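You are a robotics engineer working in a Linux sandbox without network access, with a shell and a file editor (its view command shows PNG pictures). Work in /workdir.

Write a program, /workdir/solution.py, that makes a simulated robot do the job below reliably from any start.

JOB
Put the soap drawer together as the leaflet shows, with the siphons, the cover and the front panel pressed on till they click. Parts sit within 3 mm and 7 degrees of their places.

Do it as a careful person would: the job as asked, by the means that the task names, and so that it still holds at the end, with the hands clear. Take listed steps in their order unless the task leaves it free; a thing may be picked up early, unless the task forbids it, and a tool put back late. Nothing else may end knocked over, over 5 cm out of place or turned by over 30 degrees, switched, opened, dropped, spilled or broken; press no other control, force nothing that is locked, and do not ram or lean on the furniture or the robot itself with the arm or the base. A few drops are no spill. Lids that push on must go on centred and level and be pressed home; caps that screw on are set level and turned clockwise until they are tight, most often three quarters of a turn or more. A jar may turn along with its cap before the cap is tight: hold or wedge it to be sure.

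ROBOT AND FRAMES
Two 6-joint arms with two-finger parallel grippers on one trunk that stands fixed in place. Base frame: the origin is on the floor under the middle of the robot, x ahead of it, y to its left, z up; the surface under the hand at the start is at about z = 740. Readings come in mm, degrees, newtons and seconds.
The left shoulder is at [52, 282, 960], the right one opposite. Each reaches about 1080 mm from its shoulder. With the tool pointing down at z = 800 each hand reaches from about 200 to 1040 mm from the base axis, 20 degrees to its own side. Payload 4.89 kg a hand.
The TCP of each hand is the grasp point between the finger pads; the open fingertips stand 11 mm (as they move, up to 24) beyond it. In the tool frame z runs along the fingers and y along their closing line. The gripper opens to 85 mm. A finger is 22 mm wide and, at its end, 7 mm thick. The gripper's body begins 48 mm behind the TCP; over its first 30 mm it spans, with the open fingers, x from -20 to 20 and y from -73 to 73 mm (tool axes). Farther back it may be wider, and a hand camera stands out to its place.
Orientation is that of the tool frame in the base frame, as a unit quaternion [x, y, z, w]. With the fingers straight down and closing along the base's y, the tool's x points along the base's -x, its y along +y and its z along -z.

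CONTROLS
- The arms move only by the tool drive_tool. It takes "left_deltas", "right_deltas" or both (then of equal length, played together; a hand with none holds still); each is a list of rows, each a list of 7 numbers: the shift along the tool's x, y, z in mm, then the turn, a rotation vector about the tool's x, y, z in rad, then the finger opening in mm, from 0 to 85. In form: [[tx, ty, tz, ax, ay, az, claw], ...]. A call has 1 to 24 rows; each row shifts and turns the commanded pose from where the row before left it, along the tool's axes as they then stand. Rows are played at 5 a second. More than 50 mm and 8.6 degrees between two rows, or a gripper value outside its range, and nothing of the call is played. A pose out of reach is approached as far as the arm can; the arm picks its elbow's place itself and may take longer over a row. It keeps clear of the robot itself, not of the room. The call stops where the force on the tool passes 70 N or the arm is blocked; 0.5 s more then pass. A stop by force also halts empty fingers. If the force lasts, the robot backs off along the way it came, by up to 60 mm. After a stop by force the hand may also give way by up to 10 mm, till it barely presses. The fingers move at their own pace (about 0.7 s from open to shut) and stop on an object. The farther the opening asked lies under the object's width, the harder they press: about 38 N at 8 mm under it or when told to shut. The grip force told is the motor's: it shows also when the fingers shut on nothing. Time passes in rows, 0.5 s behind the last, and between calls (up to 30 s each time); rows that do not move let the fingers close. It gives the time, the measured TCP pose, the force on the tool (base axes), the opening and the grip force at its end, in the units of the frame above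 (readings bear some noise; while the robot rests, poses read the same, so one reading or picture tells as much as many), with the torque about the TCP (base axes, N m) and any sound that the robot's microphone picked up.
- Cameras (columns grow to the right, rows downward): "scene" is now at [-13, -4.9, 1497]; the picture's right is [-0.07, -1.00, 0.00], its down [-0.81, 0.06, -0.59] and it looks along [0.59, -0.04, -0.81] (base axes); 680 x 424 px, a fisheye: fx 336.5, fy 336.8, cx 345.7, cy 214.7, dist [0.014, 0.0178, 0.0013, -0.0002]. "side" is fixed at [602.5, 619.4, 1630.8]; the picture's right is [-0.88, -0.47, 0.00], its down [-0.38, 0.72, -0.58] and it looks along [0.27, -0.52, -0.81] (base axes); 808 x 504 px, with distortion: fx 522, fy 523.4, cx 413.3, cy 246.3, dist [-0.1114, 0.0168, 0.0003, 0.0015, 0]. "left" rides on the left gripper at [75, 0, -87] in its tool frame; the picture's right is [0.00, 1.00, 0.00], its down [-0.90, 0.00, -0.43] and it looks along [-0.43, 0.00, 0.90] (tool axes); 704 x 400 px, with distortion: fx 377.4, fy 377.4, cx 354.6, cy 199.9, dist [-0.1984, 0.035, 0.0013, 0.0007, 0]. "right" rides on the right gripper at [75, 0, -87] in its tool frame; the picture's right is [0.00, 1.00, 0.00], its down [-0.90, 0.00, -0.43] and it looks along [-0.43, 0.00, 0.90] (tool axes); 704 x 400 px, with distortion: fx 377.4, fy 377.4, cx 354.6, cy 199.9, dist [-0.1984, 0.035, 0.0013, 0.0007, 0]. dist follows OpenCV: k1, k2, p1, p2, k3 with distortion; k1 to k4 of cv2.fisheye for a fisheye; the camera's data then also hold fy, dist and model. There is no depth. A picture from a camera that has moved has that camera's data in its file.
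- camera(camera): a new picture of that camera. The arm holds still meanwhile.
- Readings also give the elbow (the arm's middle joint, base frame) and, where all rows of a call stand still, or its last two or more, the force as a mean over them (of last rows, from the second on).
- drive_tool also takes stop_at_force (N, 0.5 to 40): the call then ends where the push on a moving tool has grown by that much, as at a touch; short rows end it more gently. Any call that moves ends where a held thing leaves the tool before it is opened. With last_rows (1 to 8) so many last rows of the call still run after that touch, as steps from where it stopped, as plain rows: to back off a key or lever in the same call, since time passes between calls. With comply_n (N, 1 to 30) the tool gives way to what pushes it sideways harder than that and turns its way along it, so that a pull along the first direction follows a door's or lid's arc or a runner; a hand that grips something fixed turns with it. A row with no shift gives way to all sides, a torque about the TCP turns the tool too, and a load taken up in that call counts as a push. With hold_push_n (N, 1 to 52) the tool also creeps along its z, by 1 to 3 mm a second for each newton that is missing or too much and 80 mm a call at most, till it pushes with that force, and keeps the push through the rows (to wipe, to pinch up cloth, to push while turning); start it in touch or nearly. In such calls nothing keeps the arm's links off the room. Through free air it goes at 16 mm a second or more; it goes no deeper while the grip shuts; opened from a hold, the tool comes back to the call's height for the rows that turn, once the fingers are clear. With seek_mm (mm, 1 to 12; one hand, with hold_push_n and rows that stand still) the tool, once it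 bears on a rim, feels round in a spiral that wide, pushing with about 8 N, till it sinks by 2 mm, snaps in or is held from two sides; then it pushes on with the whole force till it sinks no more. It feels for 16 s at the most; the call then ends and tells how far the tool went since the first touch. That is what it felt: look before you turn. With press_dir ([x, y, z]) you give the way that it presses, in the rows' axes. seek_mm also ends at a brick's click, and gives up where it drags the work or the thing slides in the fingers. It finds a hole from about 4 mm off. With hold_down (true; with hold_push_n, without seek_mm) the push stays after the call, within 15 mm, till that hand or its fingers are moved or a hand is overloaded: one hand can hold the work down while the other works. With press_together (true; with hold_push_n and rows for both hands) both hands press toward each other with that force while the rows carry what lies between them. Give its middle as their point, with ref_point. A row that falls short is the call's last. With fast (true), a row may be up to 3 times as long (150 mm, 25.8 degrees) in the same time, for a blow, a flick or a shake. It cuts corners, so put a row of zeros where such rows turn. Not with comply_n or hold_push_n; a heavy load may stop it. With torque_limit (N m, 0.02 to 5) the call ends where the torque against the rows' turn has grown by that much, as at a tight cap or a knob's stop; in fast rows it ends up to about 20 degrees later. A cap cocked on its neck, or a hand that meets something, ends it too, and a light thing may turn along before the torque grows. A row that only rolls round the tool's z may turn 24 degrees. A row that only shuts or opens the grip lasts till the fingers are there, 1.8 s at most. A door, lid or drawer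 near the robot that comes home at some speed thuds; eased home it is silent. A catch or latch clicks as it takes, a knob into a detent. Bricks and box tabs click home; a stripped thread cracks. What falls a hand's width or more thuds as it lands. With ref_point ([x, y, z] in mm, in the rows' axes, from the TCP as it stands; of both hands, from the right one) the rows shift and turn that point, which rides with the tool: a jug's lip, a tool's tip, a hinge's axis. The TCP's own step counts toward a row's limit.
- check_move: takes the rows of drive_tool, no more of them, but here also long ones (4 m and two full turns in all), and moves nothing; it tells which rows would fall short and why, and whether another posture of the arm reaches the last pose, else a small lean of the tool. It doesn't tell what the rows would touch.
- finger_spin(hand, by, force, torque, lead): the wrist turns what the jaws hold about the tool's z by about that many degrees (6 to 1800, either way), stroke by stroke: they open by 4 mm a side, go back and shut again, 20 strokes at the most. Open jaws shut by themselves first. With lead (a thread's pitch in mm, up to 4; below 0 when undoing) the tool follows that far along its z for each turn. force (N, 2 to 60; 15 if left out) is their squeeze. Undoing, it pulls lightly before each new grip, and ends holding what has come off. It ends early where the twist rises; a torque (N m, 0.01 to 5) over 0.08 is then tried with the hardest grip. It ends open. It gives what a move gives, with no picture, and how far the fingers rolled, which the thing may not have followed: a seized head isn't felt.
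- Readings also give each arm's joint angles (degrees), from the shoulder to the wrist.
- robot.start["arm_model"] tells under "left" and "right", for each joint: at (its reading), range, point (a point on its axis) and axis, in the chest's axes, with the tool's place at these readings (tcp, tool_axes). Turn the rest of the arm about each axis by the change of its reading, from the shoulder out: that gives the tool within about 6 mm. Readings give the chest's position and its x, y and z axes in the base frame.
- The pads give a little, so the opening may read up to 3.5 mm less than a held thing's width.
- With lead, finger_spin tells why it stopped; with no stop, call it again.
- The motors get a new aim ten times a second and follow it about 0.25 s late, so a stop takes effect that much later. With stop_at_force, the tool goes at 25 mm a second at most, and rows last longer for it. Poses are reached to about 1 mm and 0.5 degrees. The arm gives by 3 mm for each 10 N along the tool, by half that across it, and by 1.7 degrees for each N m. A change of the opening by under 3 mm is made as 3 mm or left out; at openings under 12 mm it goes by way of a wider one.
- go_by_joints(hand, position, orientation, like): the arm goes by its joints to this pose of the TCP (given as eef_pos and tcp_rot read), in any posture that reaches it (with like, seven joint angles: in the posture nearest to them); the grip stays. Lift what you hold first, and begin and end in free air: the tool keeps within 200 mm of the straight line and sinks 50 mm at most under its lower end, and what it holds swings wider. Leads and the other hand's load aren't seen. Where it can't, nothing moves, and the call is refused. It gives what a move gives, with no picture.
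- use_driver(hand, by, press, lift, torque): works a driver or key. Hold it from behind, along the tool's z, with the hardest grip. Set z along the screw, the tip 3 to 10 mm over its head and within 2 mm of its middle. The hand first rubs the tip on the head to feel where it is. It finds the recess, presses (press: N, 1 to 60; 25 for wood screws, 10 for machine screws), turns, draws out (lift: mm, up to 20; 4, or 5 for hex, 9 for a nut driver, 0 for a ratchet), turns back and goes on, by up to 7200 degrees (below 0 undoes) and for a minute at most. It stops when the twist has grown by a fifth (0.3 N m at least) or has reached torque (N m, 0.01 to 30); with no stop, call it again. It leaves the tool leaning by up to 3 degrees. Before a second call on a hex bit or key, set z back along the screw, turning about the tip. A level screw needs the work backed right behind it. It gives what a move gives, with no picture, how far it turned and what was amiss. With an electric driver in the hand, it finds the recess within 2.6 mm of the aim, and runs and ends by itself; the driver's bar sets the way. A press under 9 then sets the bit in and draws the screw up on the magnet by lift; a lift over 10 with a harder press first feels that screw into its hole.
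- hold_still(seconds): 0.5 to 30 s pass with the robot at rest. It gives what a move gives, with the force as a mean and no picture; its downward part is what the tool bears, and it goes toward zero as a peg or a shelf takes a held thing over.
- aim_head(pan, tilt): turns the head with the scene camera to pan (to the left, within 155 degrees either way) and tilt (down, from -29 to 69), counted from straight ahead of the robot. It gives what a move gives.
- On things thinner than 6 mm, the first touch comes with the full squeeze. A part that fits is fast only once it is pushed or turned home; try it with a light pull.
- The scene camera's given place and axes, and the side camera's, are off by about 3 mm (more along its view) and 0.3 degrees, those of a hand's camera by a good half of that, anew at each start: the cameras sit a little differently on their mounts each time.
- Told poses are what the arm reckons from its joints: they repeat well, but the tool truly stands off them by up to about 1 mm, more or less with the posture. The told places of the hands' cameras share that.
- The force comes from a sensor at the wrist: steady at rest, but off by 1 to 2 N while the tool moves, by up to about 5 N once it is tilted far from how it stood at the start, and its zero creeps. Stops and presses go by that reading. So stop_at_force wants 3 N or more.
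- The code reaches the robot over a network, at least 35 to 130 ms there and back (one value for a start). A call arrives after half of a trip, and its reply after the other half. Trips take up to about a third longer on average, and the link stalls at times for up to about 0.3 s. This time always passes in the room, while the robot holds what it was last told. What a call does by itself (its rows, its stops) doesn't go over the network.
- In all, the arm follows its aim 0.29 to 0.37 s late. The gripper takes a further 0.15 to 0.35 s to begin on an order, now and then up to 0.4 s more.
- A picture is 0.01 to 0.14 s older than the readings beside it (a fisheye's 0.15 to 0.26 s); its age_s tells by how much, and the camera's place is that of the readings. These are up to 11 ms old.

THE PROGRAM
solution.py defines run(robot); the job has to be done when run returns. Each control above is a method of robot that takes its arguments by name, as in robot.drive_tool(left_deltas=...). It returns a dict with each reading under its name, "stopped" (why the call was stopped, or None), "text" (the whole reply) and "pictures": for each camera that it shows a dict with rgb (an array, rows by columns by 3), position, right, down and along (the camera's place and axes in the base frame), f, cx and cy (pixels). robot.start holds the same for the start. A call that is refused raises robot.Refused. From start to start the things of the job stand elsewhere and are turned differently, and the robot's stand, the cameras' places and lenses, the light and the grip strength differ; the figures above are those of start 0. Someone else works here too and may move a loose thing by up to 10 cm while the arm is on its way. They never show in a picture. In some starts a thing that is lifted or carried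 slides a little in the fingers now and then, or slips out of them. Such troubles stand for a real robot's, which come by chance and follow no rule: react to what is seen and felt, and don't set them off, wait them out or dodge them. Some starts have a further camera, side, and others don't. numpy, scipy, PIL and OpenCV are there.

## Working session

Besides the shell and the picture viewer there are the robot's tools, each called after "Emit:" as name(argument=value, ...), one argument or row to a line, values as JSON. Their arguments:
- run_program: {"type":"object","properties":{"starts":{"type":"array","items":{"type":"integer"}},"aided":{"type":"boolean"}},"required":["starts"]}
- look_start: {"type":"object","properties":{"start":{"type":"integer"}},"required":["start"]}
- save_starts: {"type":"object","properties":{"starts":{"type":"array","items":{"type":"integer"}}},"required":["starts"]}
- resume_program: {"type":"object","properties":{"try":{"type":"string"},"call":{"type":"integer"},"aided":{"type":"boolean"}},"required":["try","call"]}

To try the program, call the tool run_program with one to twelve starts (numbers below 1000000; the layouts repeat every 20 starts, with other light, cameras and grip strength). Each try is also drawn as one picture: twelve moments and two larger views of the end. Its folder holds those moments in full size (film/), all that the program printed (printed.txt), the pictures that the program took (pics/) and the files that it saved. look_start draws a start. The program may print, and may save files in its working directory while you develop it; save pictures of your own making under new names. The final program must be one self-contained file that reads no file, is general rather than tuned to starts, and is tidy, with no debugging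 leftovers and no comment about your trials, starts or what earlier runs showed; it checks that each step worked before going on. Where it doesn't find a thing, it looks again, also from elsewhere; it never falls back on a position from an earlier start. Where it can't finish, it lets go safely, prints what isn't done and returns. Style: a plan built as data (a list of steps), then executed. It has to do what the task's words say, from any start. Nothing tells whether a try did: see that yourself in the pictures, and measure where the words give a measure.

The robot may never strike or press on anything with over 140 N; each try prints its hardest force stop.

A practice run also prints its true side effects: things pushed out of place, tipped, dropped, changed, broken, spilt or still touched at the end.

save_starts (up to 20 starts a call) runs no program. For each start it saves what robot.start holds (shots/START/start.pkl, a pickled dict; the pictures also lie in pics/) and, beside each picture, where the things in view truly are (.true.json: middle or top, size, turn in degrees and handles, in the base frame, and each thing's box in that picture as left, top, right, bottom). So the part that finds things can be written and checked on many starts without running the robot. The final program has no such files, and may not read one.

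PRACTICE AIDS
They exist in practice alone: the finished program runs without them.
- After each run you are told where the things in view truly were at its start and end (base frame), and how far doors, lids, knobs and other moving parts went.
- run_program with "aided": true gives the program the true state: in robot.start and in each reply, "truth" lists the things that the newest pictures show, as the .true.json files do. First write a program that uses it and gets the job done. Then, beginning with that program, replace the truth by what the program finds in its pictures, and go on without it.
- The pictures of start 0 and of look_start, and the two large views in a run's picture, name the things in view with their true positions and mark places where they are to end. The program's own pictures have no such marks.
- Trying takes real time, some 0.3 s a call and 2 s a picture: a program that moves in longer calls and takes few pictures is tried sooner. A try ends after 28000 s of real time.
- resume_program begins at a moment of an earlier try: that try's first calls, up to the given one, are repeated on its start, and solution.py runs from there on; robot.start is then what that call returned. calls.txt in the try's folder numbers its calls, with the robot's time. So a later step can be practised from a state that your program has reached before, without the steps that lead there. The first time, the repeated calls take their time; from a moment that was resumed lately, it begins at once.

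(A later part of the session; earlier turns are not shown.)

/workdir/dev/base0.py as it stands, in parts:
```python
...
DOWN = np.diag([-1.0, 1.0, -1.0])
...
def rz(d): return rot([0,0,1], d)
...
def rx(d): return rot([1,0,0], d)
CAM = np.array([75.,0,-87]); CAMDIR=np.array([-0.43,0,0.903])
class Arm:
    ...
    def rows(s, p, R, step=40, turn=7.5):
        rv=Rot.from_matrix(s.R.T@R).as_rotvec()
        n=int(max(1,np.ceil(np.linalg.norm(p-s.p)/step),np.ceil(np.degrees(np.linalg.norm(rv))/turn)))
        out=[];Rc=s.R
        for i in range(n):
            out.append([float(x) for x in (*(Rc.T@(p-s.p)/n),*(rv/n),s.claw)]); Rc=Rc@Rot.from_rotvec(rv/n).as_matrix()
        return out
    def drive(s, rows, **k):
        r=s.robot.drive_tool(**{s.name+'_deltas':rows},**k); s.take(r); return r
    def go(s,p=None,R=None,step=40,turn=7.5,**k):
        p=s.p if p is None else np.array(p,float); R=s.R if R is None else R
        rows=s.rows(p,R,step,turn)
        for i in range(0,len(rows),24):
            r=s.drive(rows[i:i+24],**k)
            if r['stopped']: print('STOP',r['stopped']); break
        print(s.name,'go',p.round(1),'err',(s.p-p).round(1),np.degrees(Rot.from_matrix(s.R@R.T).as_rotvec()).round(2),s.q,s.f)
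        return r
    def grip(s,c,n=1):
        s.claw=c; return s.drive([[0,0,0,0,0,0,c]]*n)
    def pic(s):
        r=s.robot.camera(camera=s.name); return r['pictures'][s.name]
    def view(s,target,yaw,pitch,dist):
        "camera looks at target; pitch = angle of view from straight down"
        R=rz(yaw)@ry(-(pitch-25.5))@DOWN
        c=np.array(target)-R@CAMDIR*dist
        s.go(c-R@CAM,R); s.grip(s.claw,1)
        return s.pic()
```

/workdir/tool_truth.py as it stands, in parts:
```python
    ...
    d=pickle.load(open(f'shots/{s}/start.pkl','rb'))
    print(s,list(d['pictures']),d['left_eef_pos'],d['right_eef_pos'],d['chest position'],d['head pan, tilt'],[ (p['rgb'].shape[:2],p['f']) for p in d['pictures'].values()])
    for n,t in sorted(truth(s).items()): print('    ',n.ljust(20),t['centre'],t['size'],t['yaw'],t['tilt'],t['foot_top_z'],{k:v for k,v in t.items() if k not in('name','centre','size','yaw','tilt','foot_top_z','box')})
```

View /workdir/v/a.jpg

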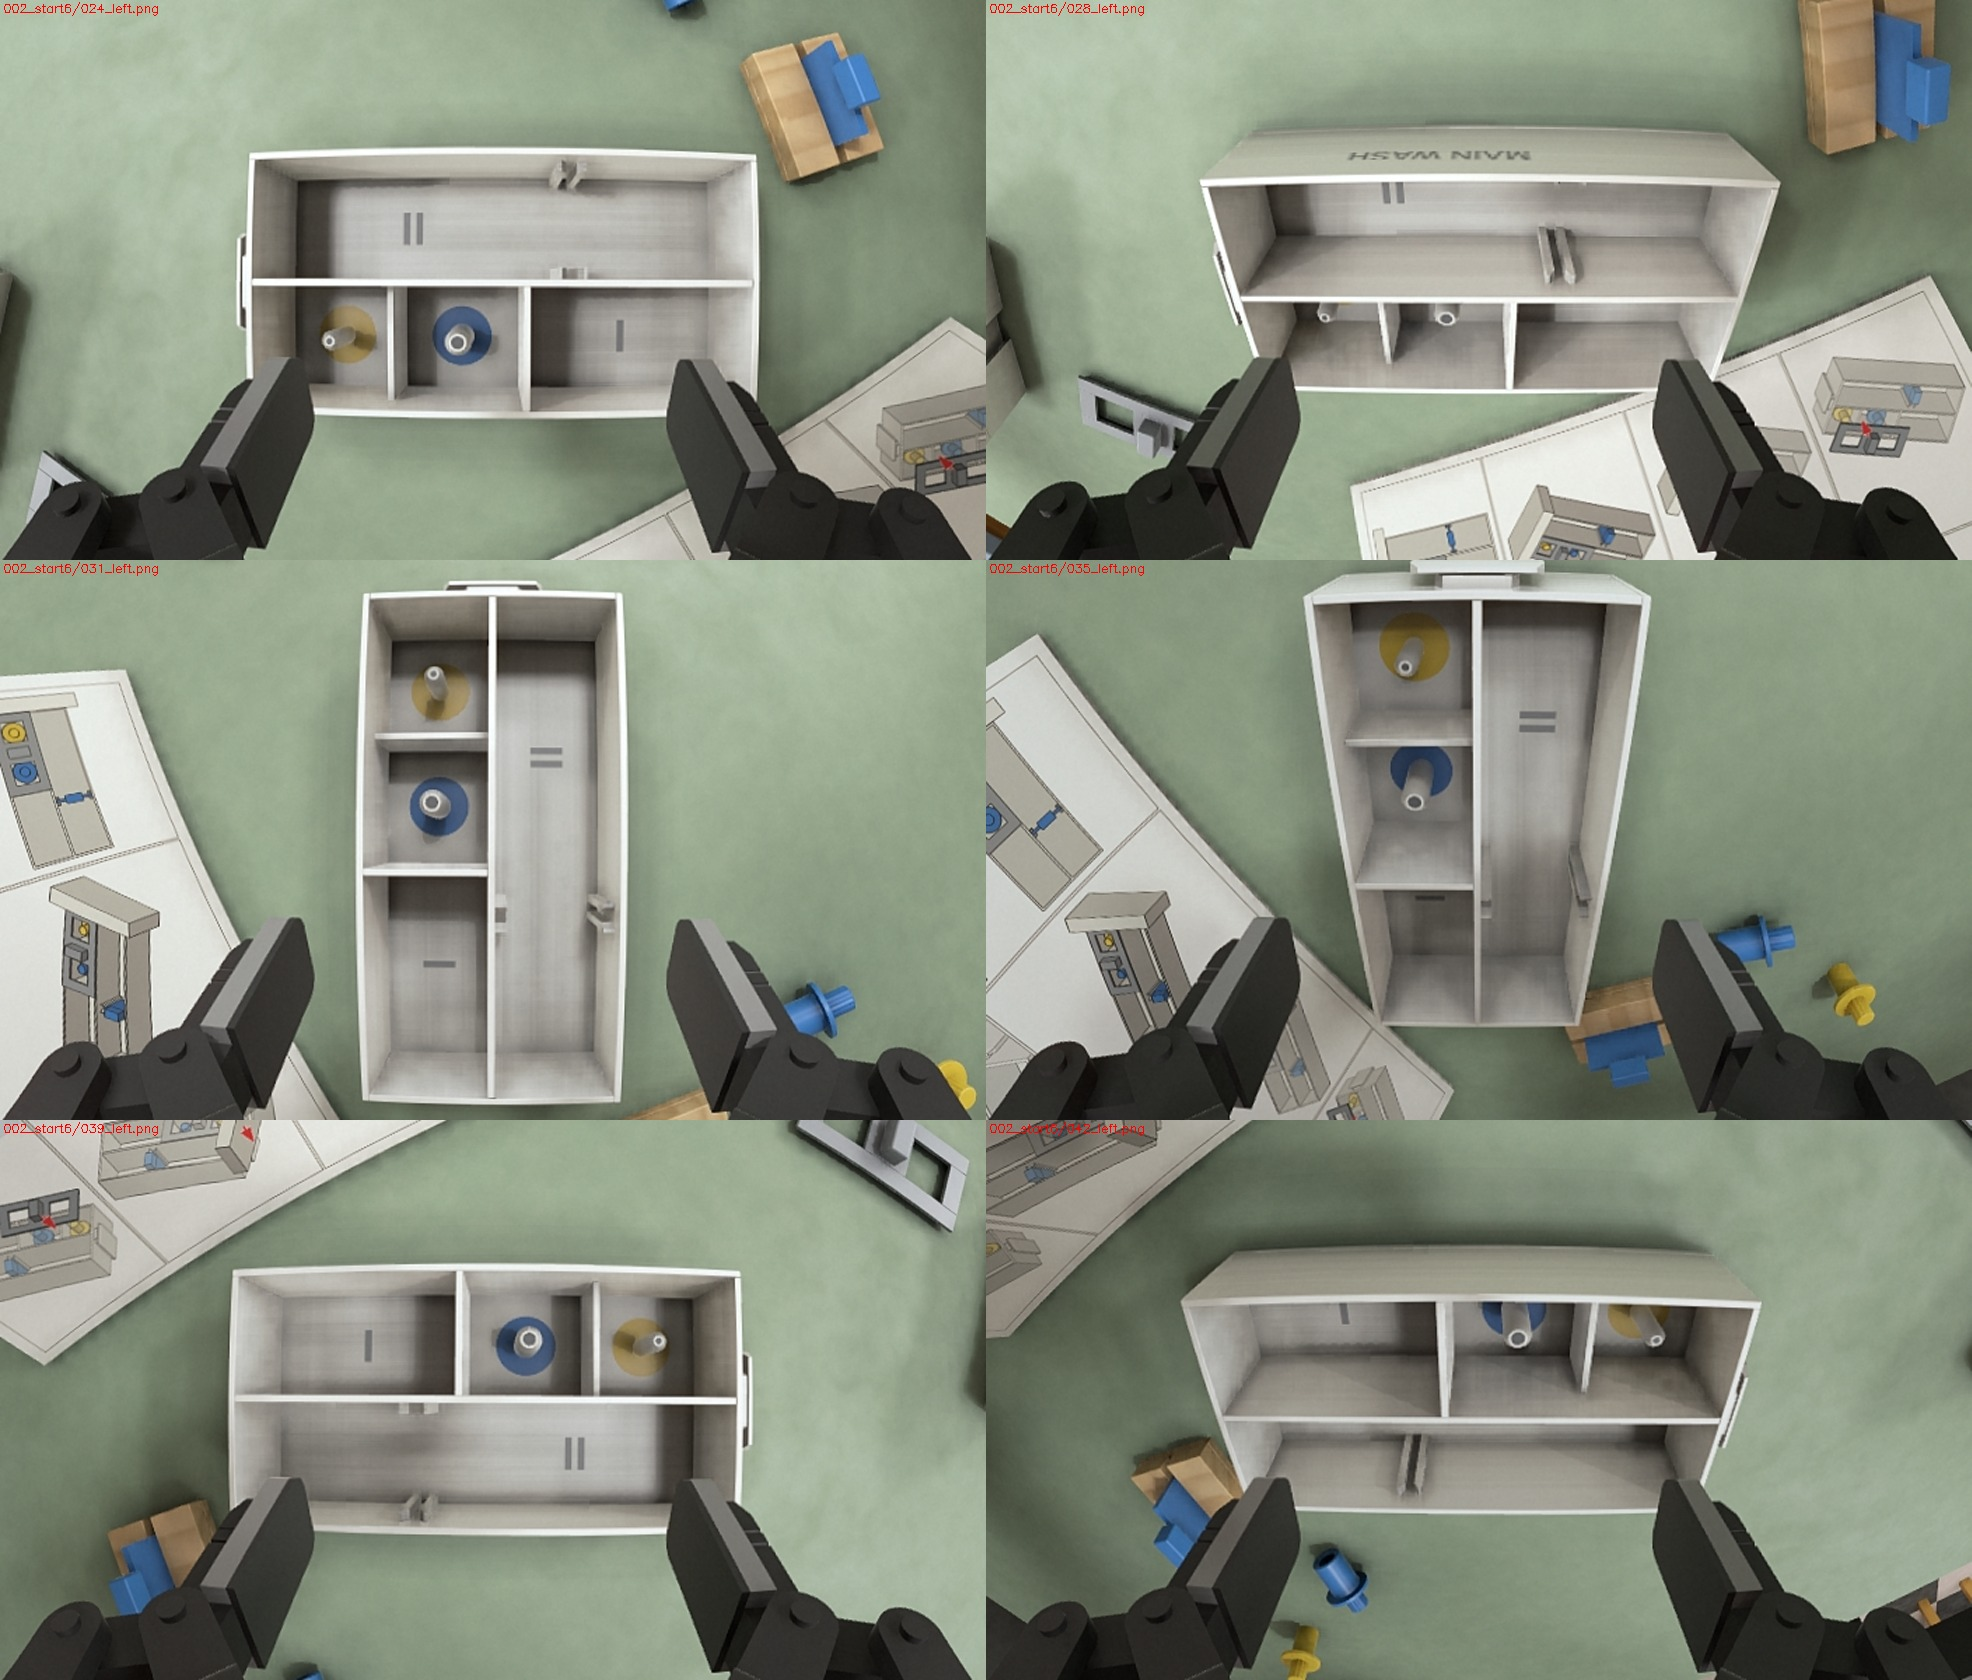

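View /workdir/v/b.jpg

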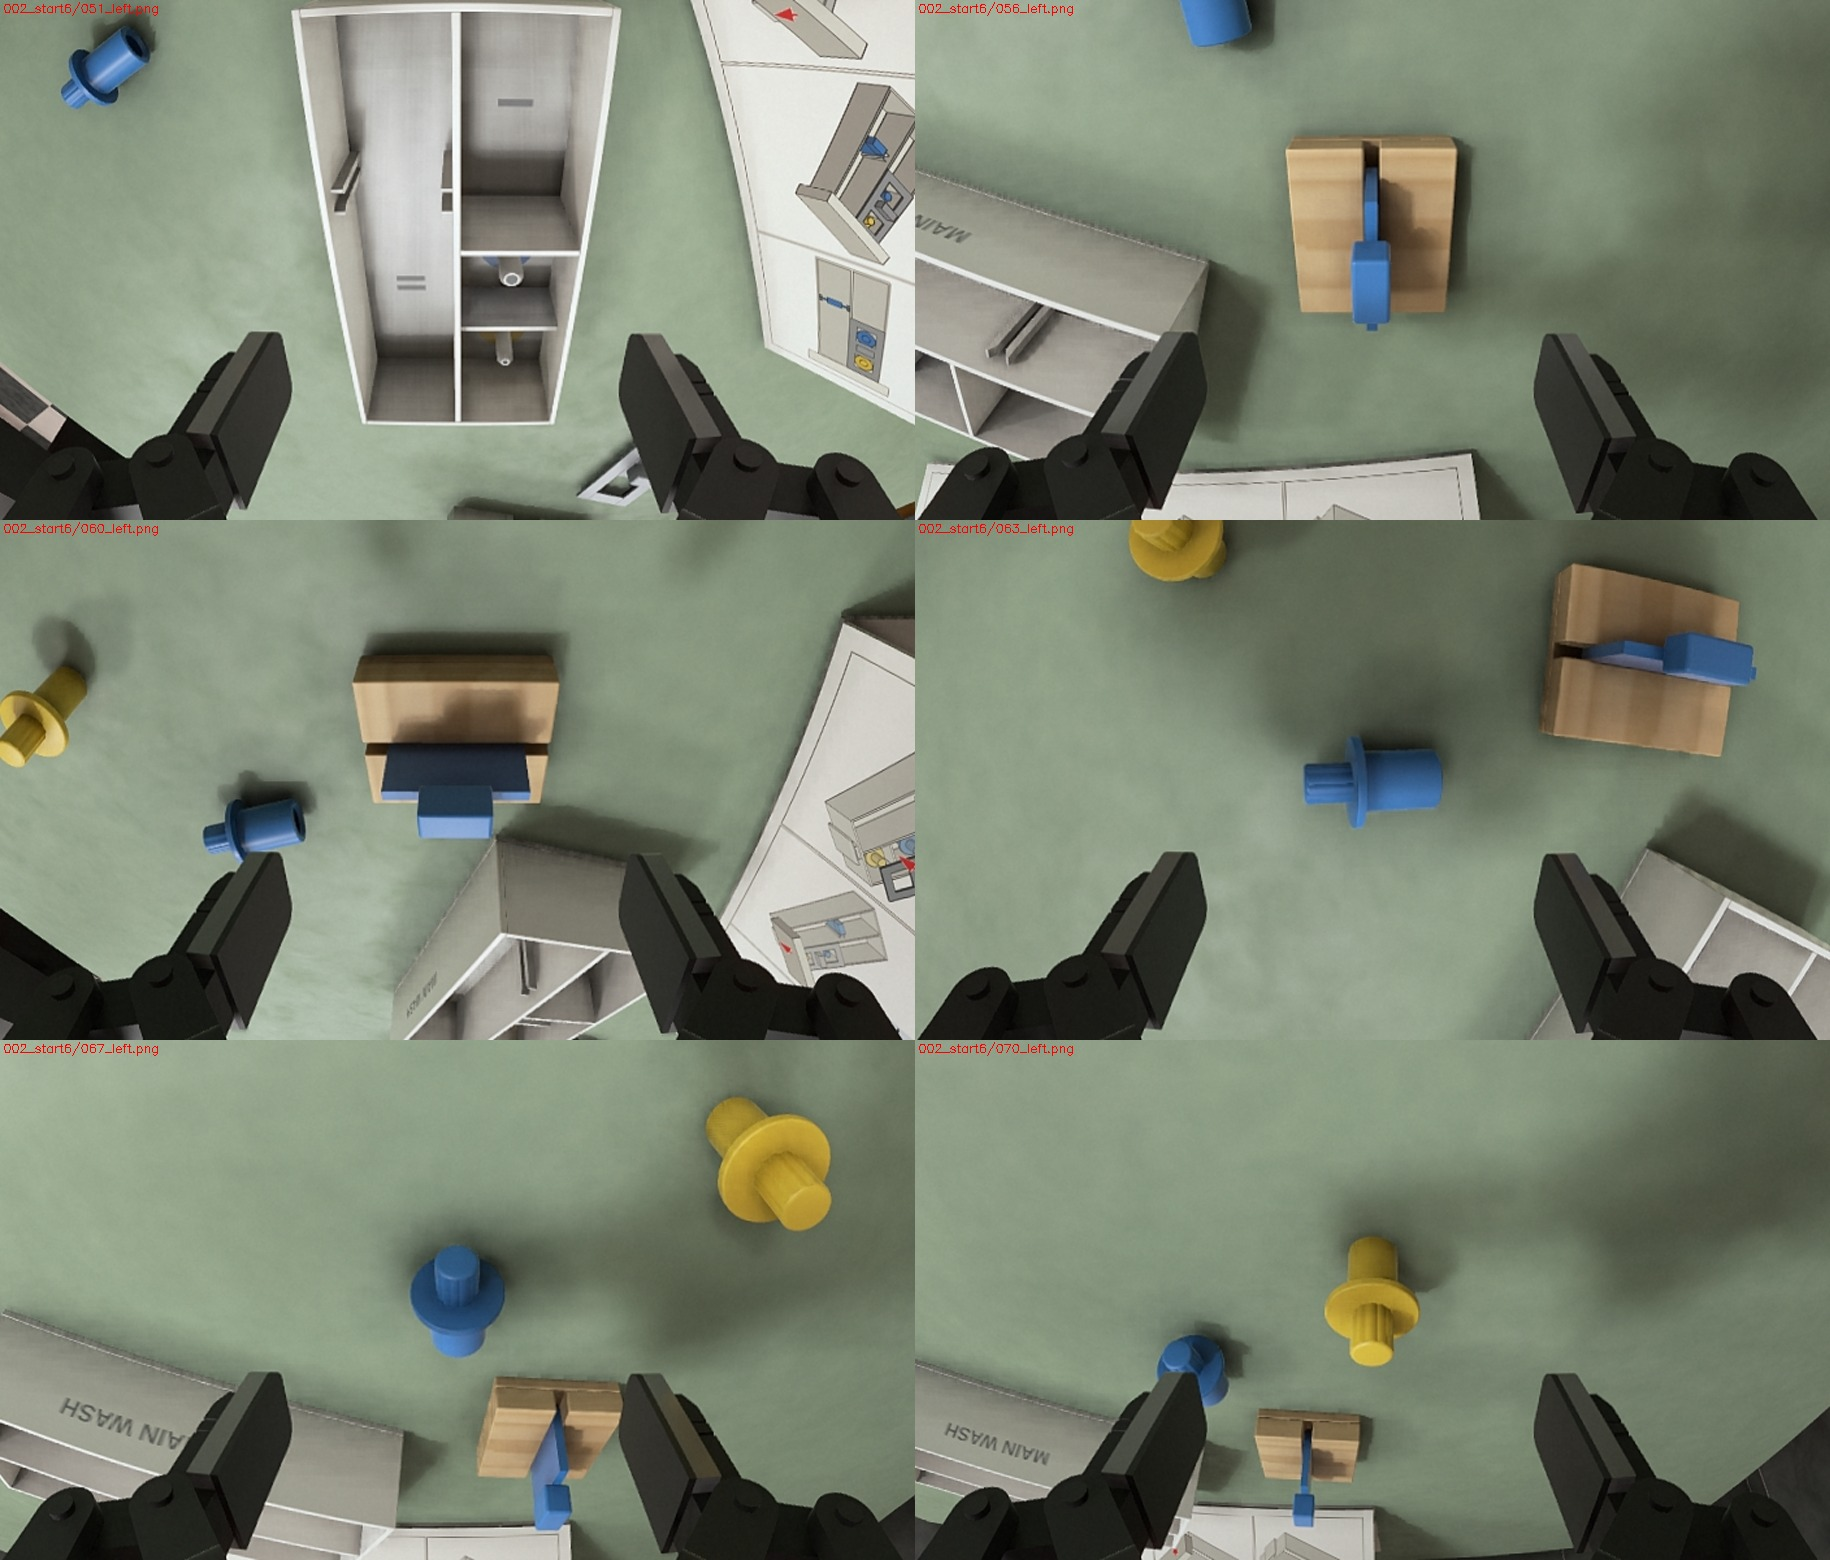

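View /workdir/v/c.jpg

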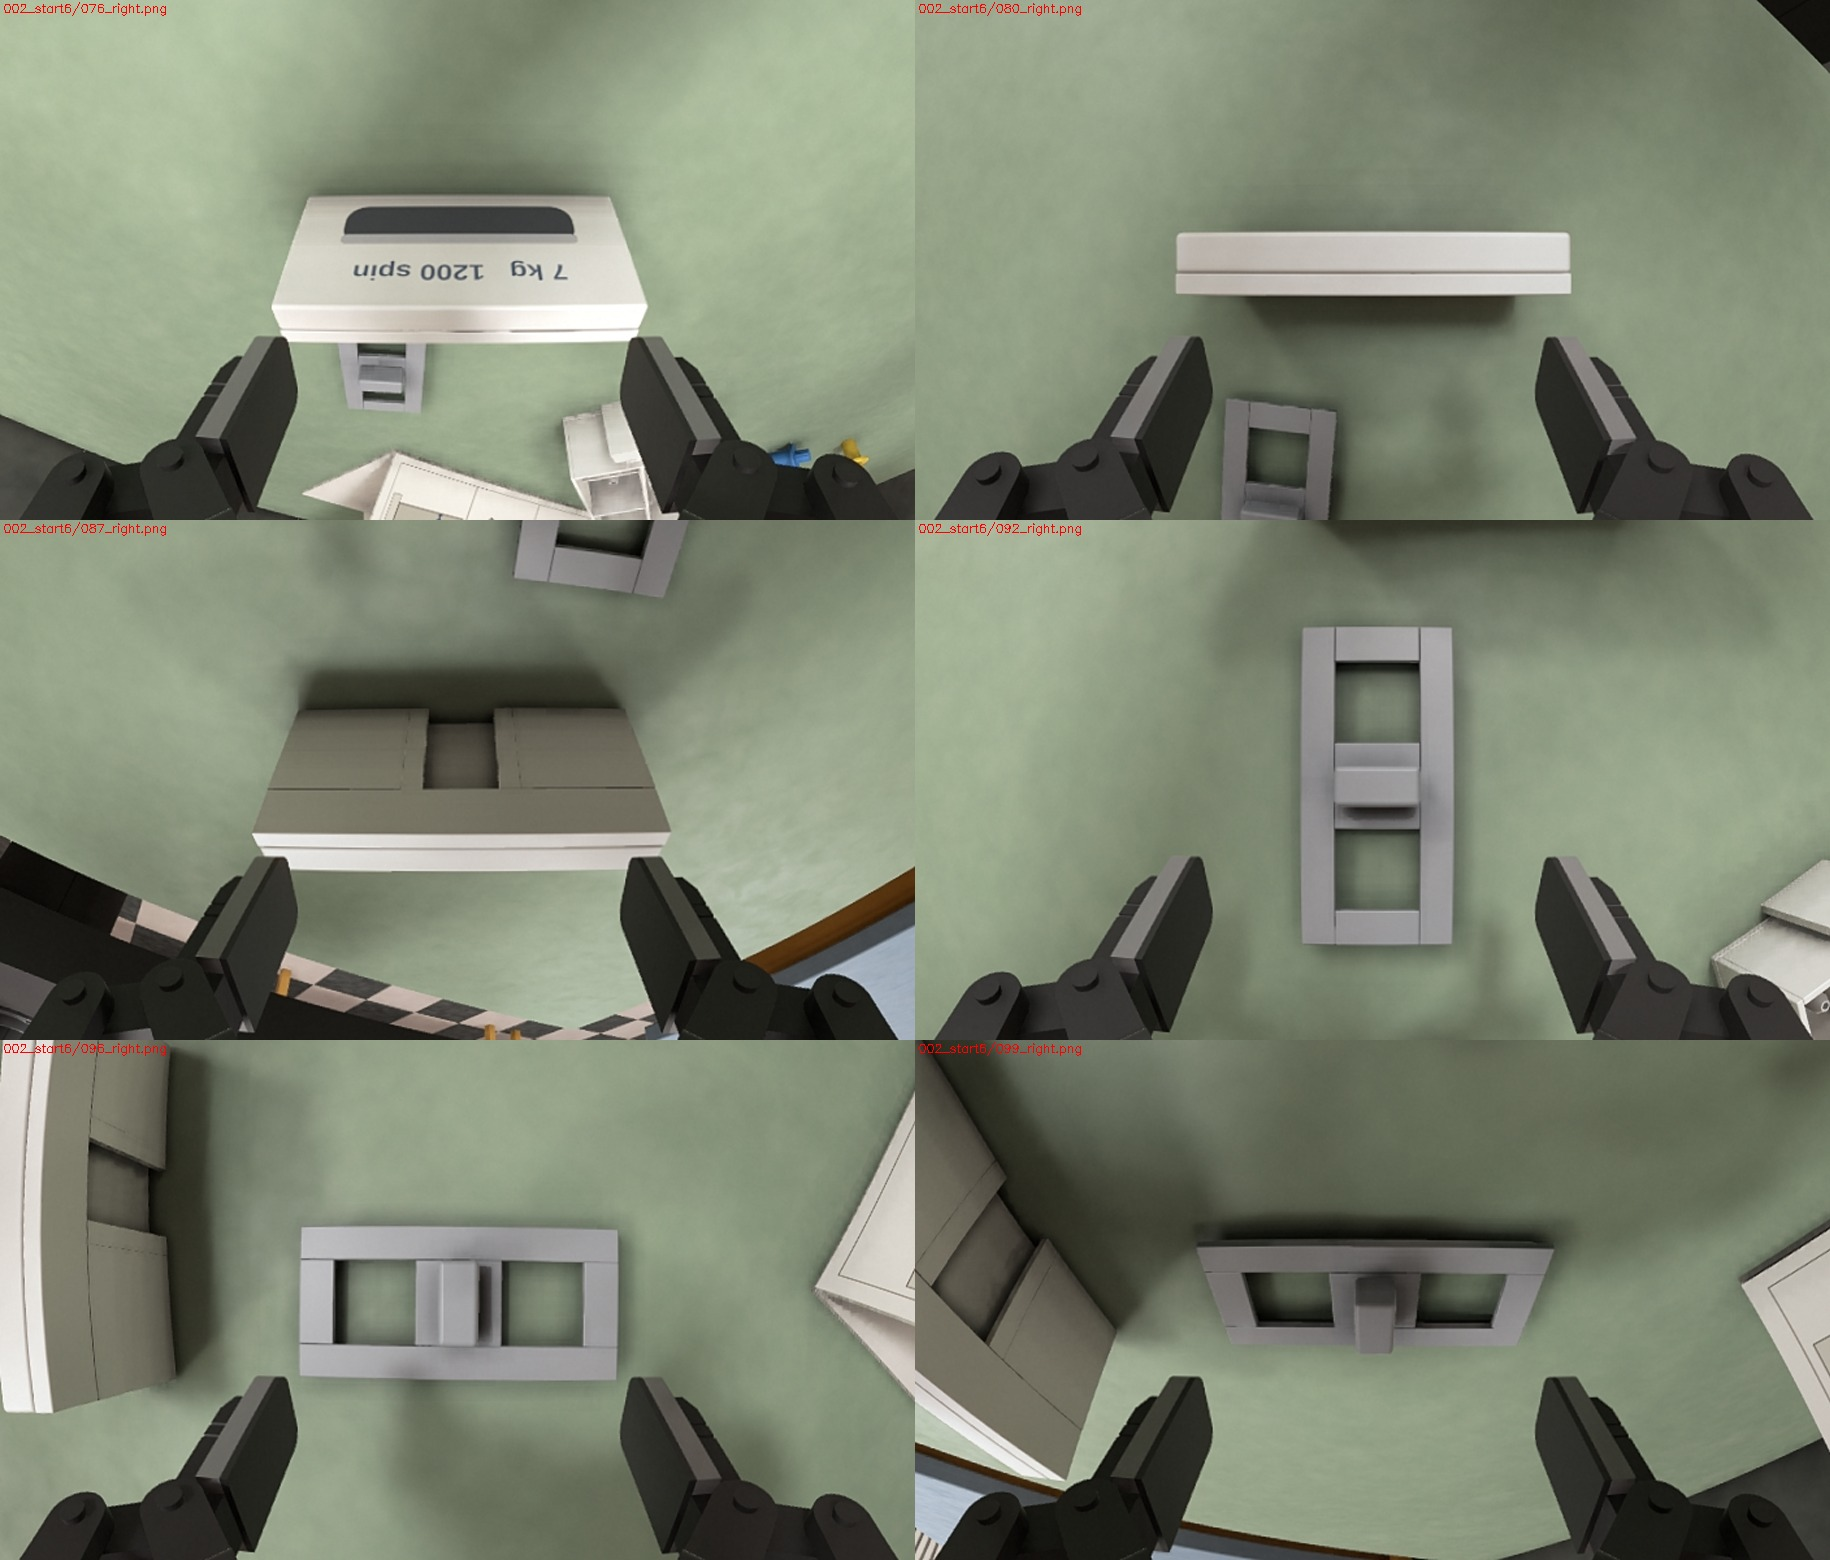

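```bash
cd /workdir/dev; cat > meas.py <<'E'
import json,cv2,numpy as np
from base0 import *
def load(f):
    d=json.load(open(f.replace('.png','.json'))); d['rgb']=cv2.imread(f)[...,::-1].copy(); return d
def proj(d,P):
    R=np.array([d['right'],d['down'],d['along']]); Q=(P-np.array(d['position']))@R.T
    x,y=Q[...,0]/Q[...,2],Q[...,1]/Q[...,2]; k1,k2,p1,p2,k3=d['dist']; r=x*x+y*y; g=1+k1*r+k2*r*r
    return np.stack([d['f']*(x*g+2*p1*x*y+p2*(r+2*x*x))+d['cx'],d['fy']*(y*g+p1*(r+2*y*y)+2*p2*x*y)+d['cy']],-1)
def ortho(d,o,u,v,ur,vr,s,grid=10,gamma=1):
    U,V=np.meshgrid(np.arange(ur[0],ur[1],1/s),np.arange(vr[1],vr[0],-1/s))
    m=proj(d,np.array(o)+U[...,None]*u+V[...,None]*v).astype(np.float32)
    im=cv2.remap(d['rgb'][...,::-1],m[...,0],m[...,1],cv2.INTER_CUBIC); im=(255*(im/255)**gamma).astype(np.uint8); ov=im.copy()
    for a in range(int(np.ceil(ur[0]/grid))*grid,ur[1],grid):
        x=int((a-ur[0])*s); cv2.line(ov,(x,0),(x,9999),(0,0,255),1); cv2.putText(im,str(a),(x+1,10),0,.35,(0,0,160),1); cv2.putText(ov,str(a),(x+1,10),0,.35,(0,0,160),1)
    for a in range(int(np.ceil(vr[0]/grid))*grid,vr[1],grid):
        y=int((vr[1]-a)*s); cv2.line(ov,(0,y),(9999,y),(0,0,255),1); cv2.putText(im,str(a),(0,y-1),0,.35,(0,0,160),1);cv2.putText(ov,str(a),(0,y-1),0,.35,(0,0,160),1)
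    return cv2.addWeighted(im,.75,ov,.25,0)
E
python3 -c "
from meas import *
P='../runs/002_start6/pics/'
R=rz(-123); o=np.array([702,104,740.])-R[:,0]*4
a=ortho(load(P+'031_left.png'),o+[0,0,55],R[:,0],R[:,1],(-120,130),(-65,65),7)
b=ortho(load(P+'024_left.png'),o+[0,0,55],R[:,0],R[:,1],(-120,130),(-65,65),7)
cv2.imwrite('../v/a.jpg',np.vstack([a,b]))
"
cd ..; python3 - <<'E'
import cv2,json,numpy as np
ims=[]
for s in range(20):
    best=None
    for c in ('side','right','scene'):
        for t in json.load(open(f'shots/{s}/pics/000_{c}.true.json'))['things']:
            if t['name']=='drawer front panel' and t['tilt']>45 and best is None: best=(c,t['box'])
    if best:
        c,b=best; im=cv2.imread(f'shots/{s}/pics/000_{c}.png'); x,y=(b[0]+b[2])//2,(b[1]+b[3])//2
        ims.append(cv2.resize(cv2.getRectSubPix(im,(120,120),(x,y)),None,fx=2,fy=2))
cv2.imwrite('v/b.jpg',np.hstack(ims))
E
```

```text
(no output)
```

View /workdir/v/a.jpg

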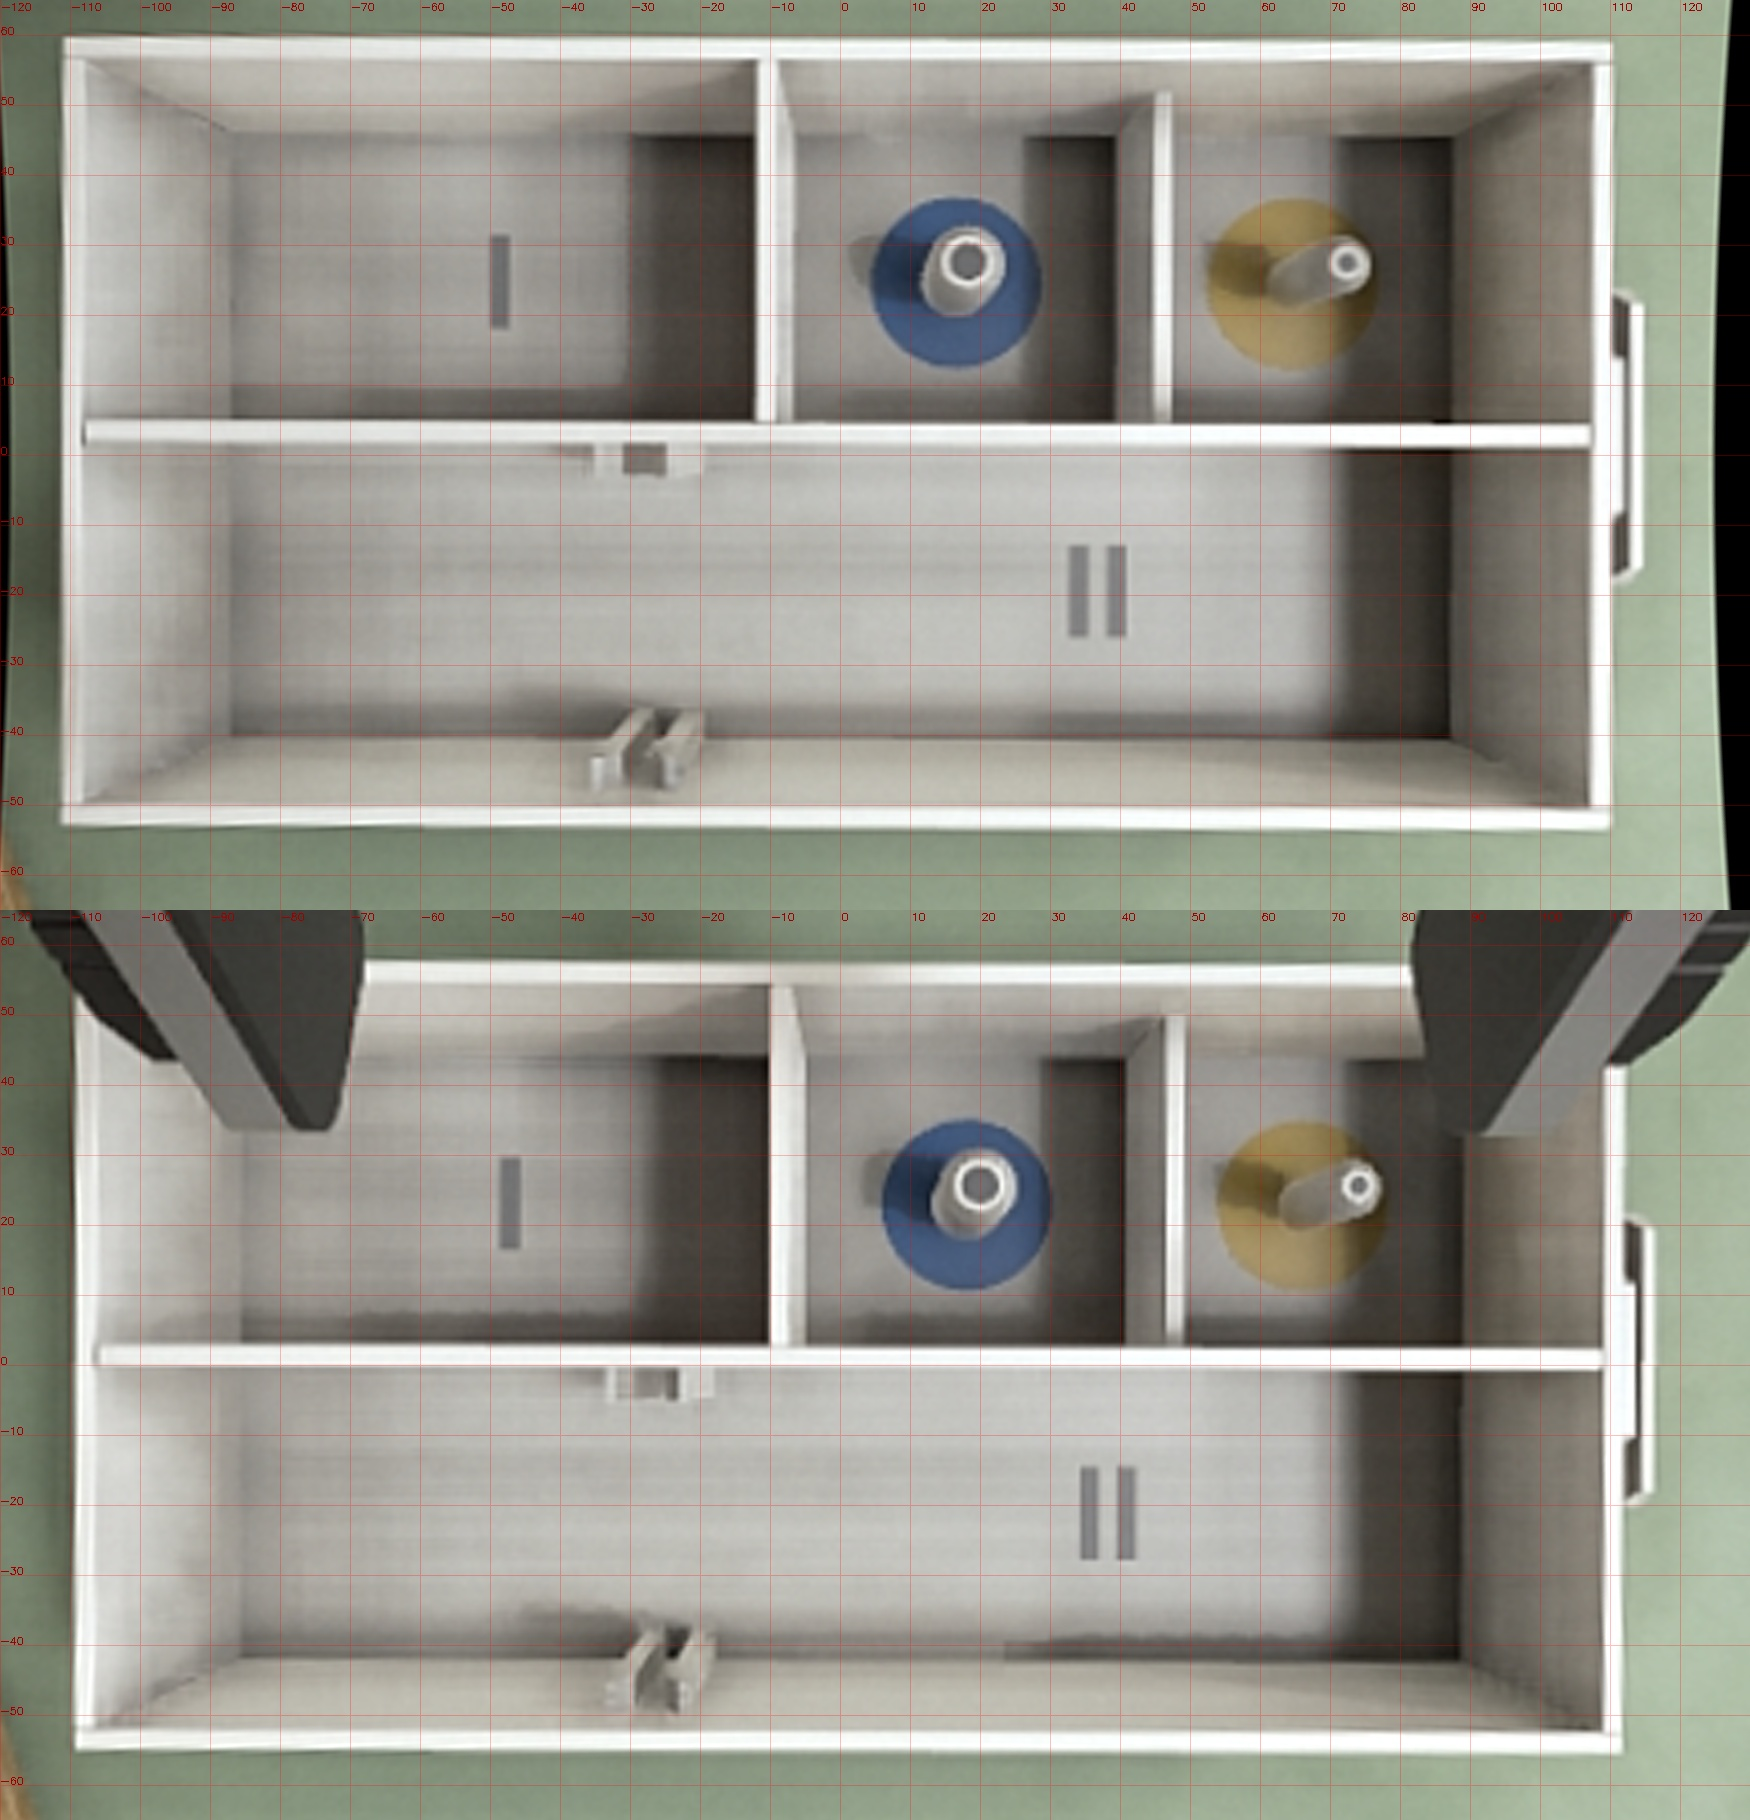

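View /workdir/v/b.jpg

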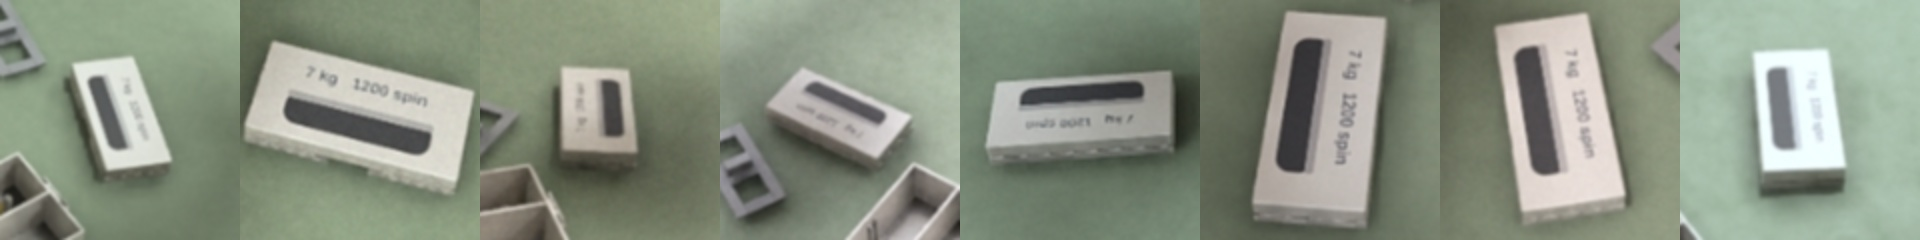

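```bash
cd /workdir/dev; cat > e2.py <<'E'
def run(robot):
    L,R=Arm(robot,'left'),Arm(robot,'right')
    def show(a,t,Rt,tag): print(tag,(a.p-t).round(2),np.degrees(Rot.from_matrix(a.R@Rt.T).as_rotvec()).round(2),a.r['time_s'],a.f,a.r.get(a.name+'_mean force'))
    for t in ([480,250,850.],[470,200,830.]):
        t=np.array(t); L.go(t,DOWN)
        for i in range(2): L.grip(85); show(L,t,DOWN,'still')
        for i in range(4): L.drive(L.rows(t,DOWN)); show(L,t,DOWN,'corr')
        for i in range(3): L.drive([[0,0,5,0,0,0,85]]); t=t-[0,0,5]; show(L,t,DOWN,'blind5')
    for c in (85,50,24,13,0):
        L.grip(c); L.go([470,200,775],DOWN)
        r=L.drive([[0,0,1.5,0,0,0,c]]*24,stop_at_force=4); print('touch',c,L.gap,L.p,L.f,r['stopped'])
        L.go([470,200,800],DOWN); L.pic()
    L.go([470,200,900],DOWN); L.grip(85)
    Rd=rz(-123); o=np.array([702,104,740.])-Rd[:,0]*4
    L.view(o+Rd@[114,0,45],57,25,150)
    L.view(o+Rd@[114,0,45],57,50,170)
    L.go(L.p+[0,0,60])
    L.view(o+Rd@[116,0,45],-33,55,170)
    L.view(o+Rd@[116,0,45],-33,10,150)
    L.view(o+Rd@[-30,0,45],-33,45,155)
    L.view(o+Rd@[-30,-28,45],-33,15,145)
    L.view(o+Rd@[50,28,35],-33,30,160)
    L.go([480,300,1000],DOWN)
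    # cover
    R.grip(40); R.go([704,-182,850],rz(-58)@DOWN); R.go([704,-182,775],rz(-58)@DOWN,step=15); R.grip(0,3); print('cover gap',R.gap,R.r['right_gripper_force']); R.pic()
    R.go(R.p+[0,0,150]); R.grip(0,3); print(R.r['right_mean force']); R.pic()
    Rh=rx(70)@rz(-90)@DOWN; ph=np.array([500,-30,1000.])
    R.go(ph,Rh); R.pic()
    def peek(target,Rl,dist):
        c=np.array(target)-Rl@CAMDIR*dist; L.go(c-Rl@CAM,Rl); L.grip(85); L.pic()
    c=ph+Rh[:,2]*30
    peek(c,rx(-75)@rz(-25)@DOWN,185); peek(c,rx(-35)@rz(-70)@DOWN,185); peek(c,rx(-65)@rz(-80)@DOWN,170)
    L.go([480,300,1050],DOWN)
    R.go([704,-182,900],rz(-58)@DOWN); R.go([704,-182,775],rz(-58)@DOWN,step=15); R.grip(40); R.go(R.p+[0,0,150])
    # panel
    Rp=rz(-53)@DOWN
    R.grip(60); R.go([566,-220,900],Rp); R.go([566,-220,812],Rp,step=15); R.grip(0,3); print('panel gap',R.gap,R.r['right_gripper_force'],R.r['right_mean force']); R.pic()
    R.go(R.p+[0,0,150]); R.grip(0,3); print(R.r['right_mean force']); R.pic()
    ph=np.array([500,-60,1000.]);R.go(ph,Rh); R.pic()
    c=ph+Rh[:,2]*72
    peek(c,rx(-75)@rz(-25)@DOWN,175); peek(c,rx(-65)@rz(-80)@DOWN,160); peek(c,rx(-84)@rz(-88)@DOWN,150)
    L.go([480,300,1050],DOWN)
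    R.go([566,-220,900],Rp); R.go([566,-220,812],Rp,step=15); R.grip(60); R.go(R.p+[0,0,150])
E
cat base0.py e2.py > ../solution.py
```

```text
(no output)
```

Emit:
run_program(
  starts=[6],
  aided=true,
)

```text
start 6: the program ran to its end; ended at 142 s after 118 calls; force stops 0; side effects: none; picture: runs/003_start6/film.png
truly, at the start (base frame, mm): soap drawer middle [702.0, 104.0, 767.0], turned -123.0 degrees; liquid flap middle [716.0, 304.0, 771.0], turned -104.0 degrees; softener siphon middle [610.0, 275.0, 755.0], turned -8.0 degrees; bleach siphon middle [559.0, 367.0, 763.0], turned -90.0 degrees; siphon cover middle [704.0, -182.0, 751.0], turned 32.0 degrees; drawer front panel middle [566.0, -220.0, 776.0], turned -143.0 degrees; slotted block middle [716.0, 304.0, 749.0], turned -104.0 degrees; soap drawer leaflet middle [945.0, 105.0, 873.0], turned -95.0 degrees
truly, at the end (base frame, mm): soap drawer middle [702.0, 104.0, 767.0], turned -123.0 degrees; liquid flap middle [716.0, 304.0, 771.0], turned -104.0 degrees; softener siphon middle [610.0, 275.0, 755.0], turned -8.0 degrees; bleach siphon middle [559.0, 367.0, 763.0], turned -90.0 degrees; siphon cover middle [704.0, -182.0, 751.0], turned 32.0 degrees; drawer front panel middle [566.0, -220.0, 776.0], turned -143.0 degrees; slotted block middle [716.0, 304.0, 749.0], turned -104.0 degrees
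[-1.1 -0.4 -0.7] [-0.1   0.13  0.39] [3.6, 14.2, 0.0, 126.8, 149.9, 20.4, 99.5] [ 3.1  0.9 -2.4]
left go [ 495.9   76.  1008.6] err [ 0.9  0.3 -0.9] [0.34 0.47 0.38] [-3.1, 9.1, 0.0, 128.6, 127.4, 15.6, -35.2] [ 0.6  0.8 -0.3]
left go [ 498.4   47.6 1052.9] err [-0.4 -0.4  0.7] [-0.01 -0.2  -0.39] [12.4, 2.2, 0.0, 109.9, 120.6, 55.9, -55.5] [ 1.4  0.2 -0.8]
left go [ 500.3   57.7 1019.5] err [ 0.4 -0.2  0.4] [-0.18  0.18  0.19] [1.2, 7.3, 0.0, 125.1, 135.0, 24.9, -77.0] [ 1.3  0.3 -0.4]
left go [ 480.  300. 1050.] err [-0.2  0.4 -0.2] [ 0.23 -0.34  0.  ] [-1.9, -9.1, 0.0, 112.2, 103.3, 90.1, -1.9] [-0.1 -0.2 -0.6]
right go [ 704. -182.  900.] err [ 0.4 -0.6  1.7] [-0.06 -0.1  -0.15] [9.0, 31.8, 0.0, 85.2, 117.0, 90.0, 67.1] [-0.5 -0.5 -1. ]
right go [ 704. -182.  775.] err [ 0.5  0.7 -0.2] [-0.27 -0.25 -0.15] [9.1, 41.5, 0.0, 90.4, 132.1, 90.2, 67.3] [-0.2 -1.   2.8]
right go [ 704.4 -181.8  923.9] err [ 0.5 -0.3  0.5] [0. 0. 0.] [9.1, 30.5, 0.0, 83.7, 114.4, 90.2, 66.8] [ 0.9 -1.1 -0.9]
right go [ 566. -220.  900.] err [-1.   0.5 -0.4] [ 0.15 -0.2  -0.08] [7.3, 14.7, 0.0, 111.2, 126.1, 89.8, 60.4] [-0.4 -0.5 -0.9]
right go [ 566. -220.  812.] err [ 0.5  0.2 -0.2] [ 0.15  0.05 -0.08] [7.2, 23.6, 0.0, 115.3, 138.8, 89.8, 60.3] [ 0.3 -0.6  0.2]
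panel gap 23.6 50.9 [0.21, -0.57, 0.28]
right go [ 566.3 -219.8  961.7] err [0.4 0.  0.5] [0.05 0.1  0.  ] [7.2, 10.4, 0.0, 105.9, 116.2, 89.8, 60.3] [-0.3 -0.2 -2.1]
[-0.36, -0.08, -1.98]
right go [ 500.  -60. 1000.] err [ 0.1 -0.4  0.1] [ 0.19  0.34 -0.06] [-0.2, 10.9, 0.0, 127.6, 137.4, 19.9, 89.2] [ 3.6  0.9 -2.6]
left go [499.8  76.3 993.7] err [-0.3  0.   1. ] [-0.08  0.41  0.37] [-3.2, 11.2, 0.0, 129.0, 129.2, 15.3, -35.9] [ 0.6  0.1 -0.8]
left go [ 501.1   57.2 1005.2] err [-0.4 -1.3 -0.2] [ 0.02 -0.08 -0.24] [1.4, 9.1, 0.0, 125.8, 137.4, 25.0, -77.4] [ 0.9  1.  -0.2]
left go [500.4  54.7 990.9] err [-0.1  1.   0. ] [ 0.02  0.02 -0.16] [-1.4, 16.9, 0.0, 129.4, 132.1, 6.1, -102.3] [-0.9  0.1 -0.5]
left go [ 480.  300. 1050.] err [ 0.  -0.5  0.1] [-0.11 -0.46  0.11] [-1.9, -9.2, 0.0, 112.3, 103.5, 89.8, -1.8] [-0.2 -0.2 -0.4]
right go [ 566. -220.  900.] err [ 0.4 -0.8  0.9] [-0.36  0.05 -0.23] [7.4, 14.9, 0.0, 110.6, 125.4, 90.4, 60.6] [ 0.  -0.1 -1.7]
right go [ 566. -220.  812.] err [-0.1  0.3  0.5] [-0.2  -0.41  0.18] [7.5, 23.5, 0.0, 115.6, 139.4, 90.3, 60.2] [ 0.3 -1.  -0.1]
right go [ 566.  -219.6  962.5] err [ 0.  -0.8  0.1] [ 0.05 -0.15  0.  ] [7.4, 10.2, 0.0, 106.3, 116.7, 90.2, 60.1] [ 0.3 -0.3 -0.5]
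```

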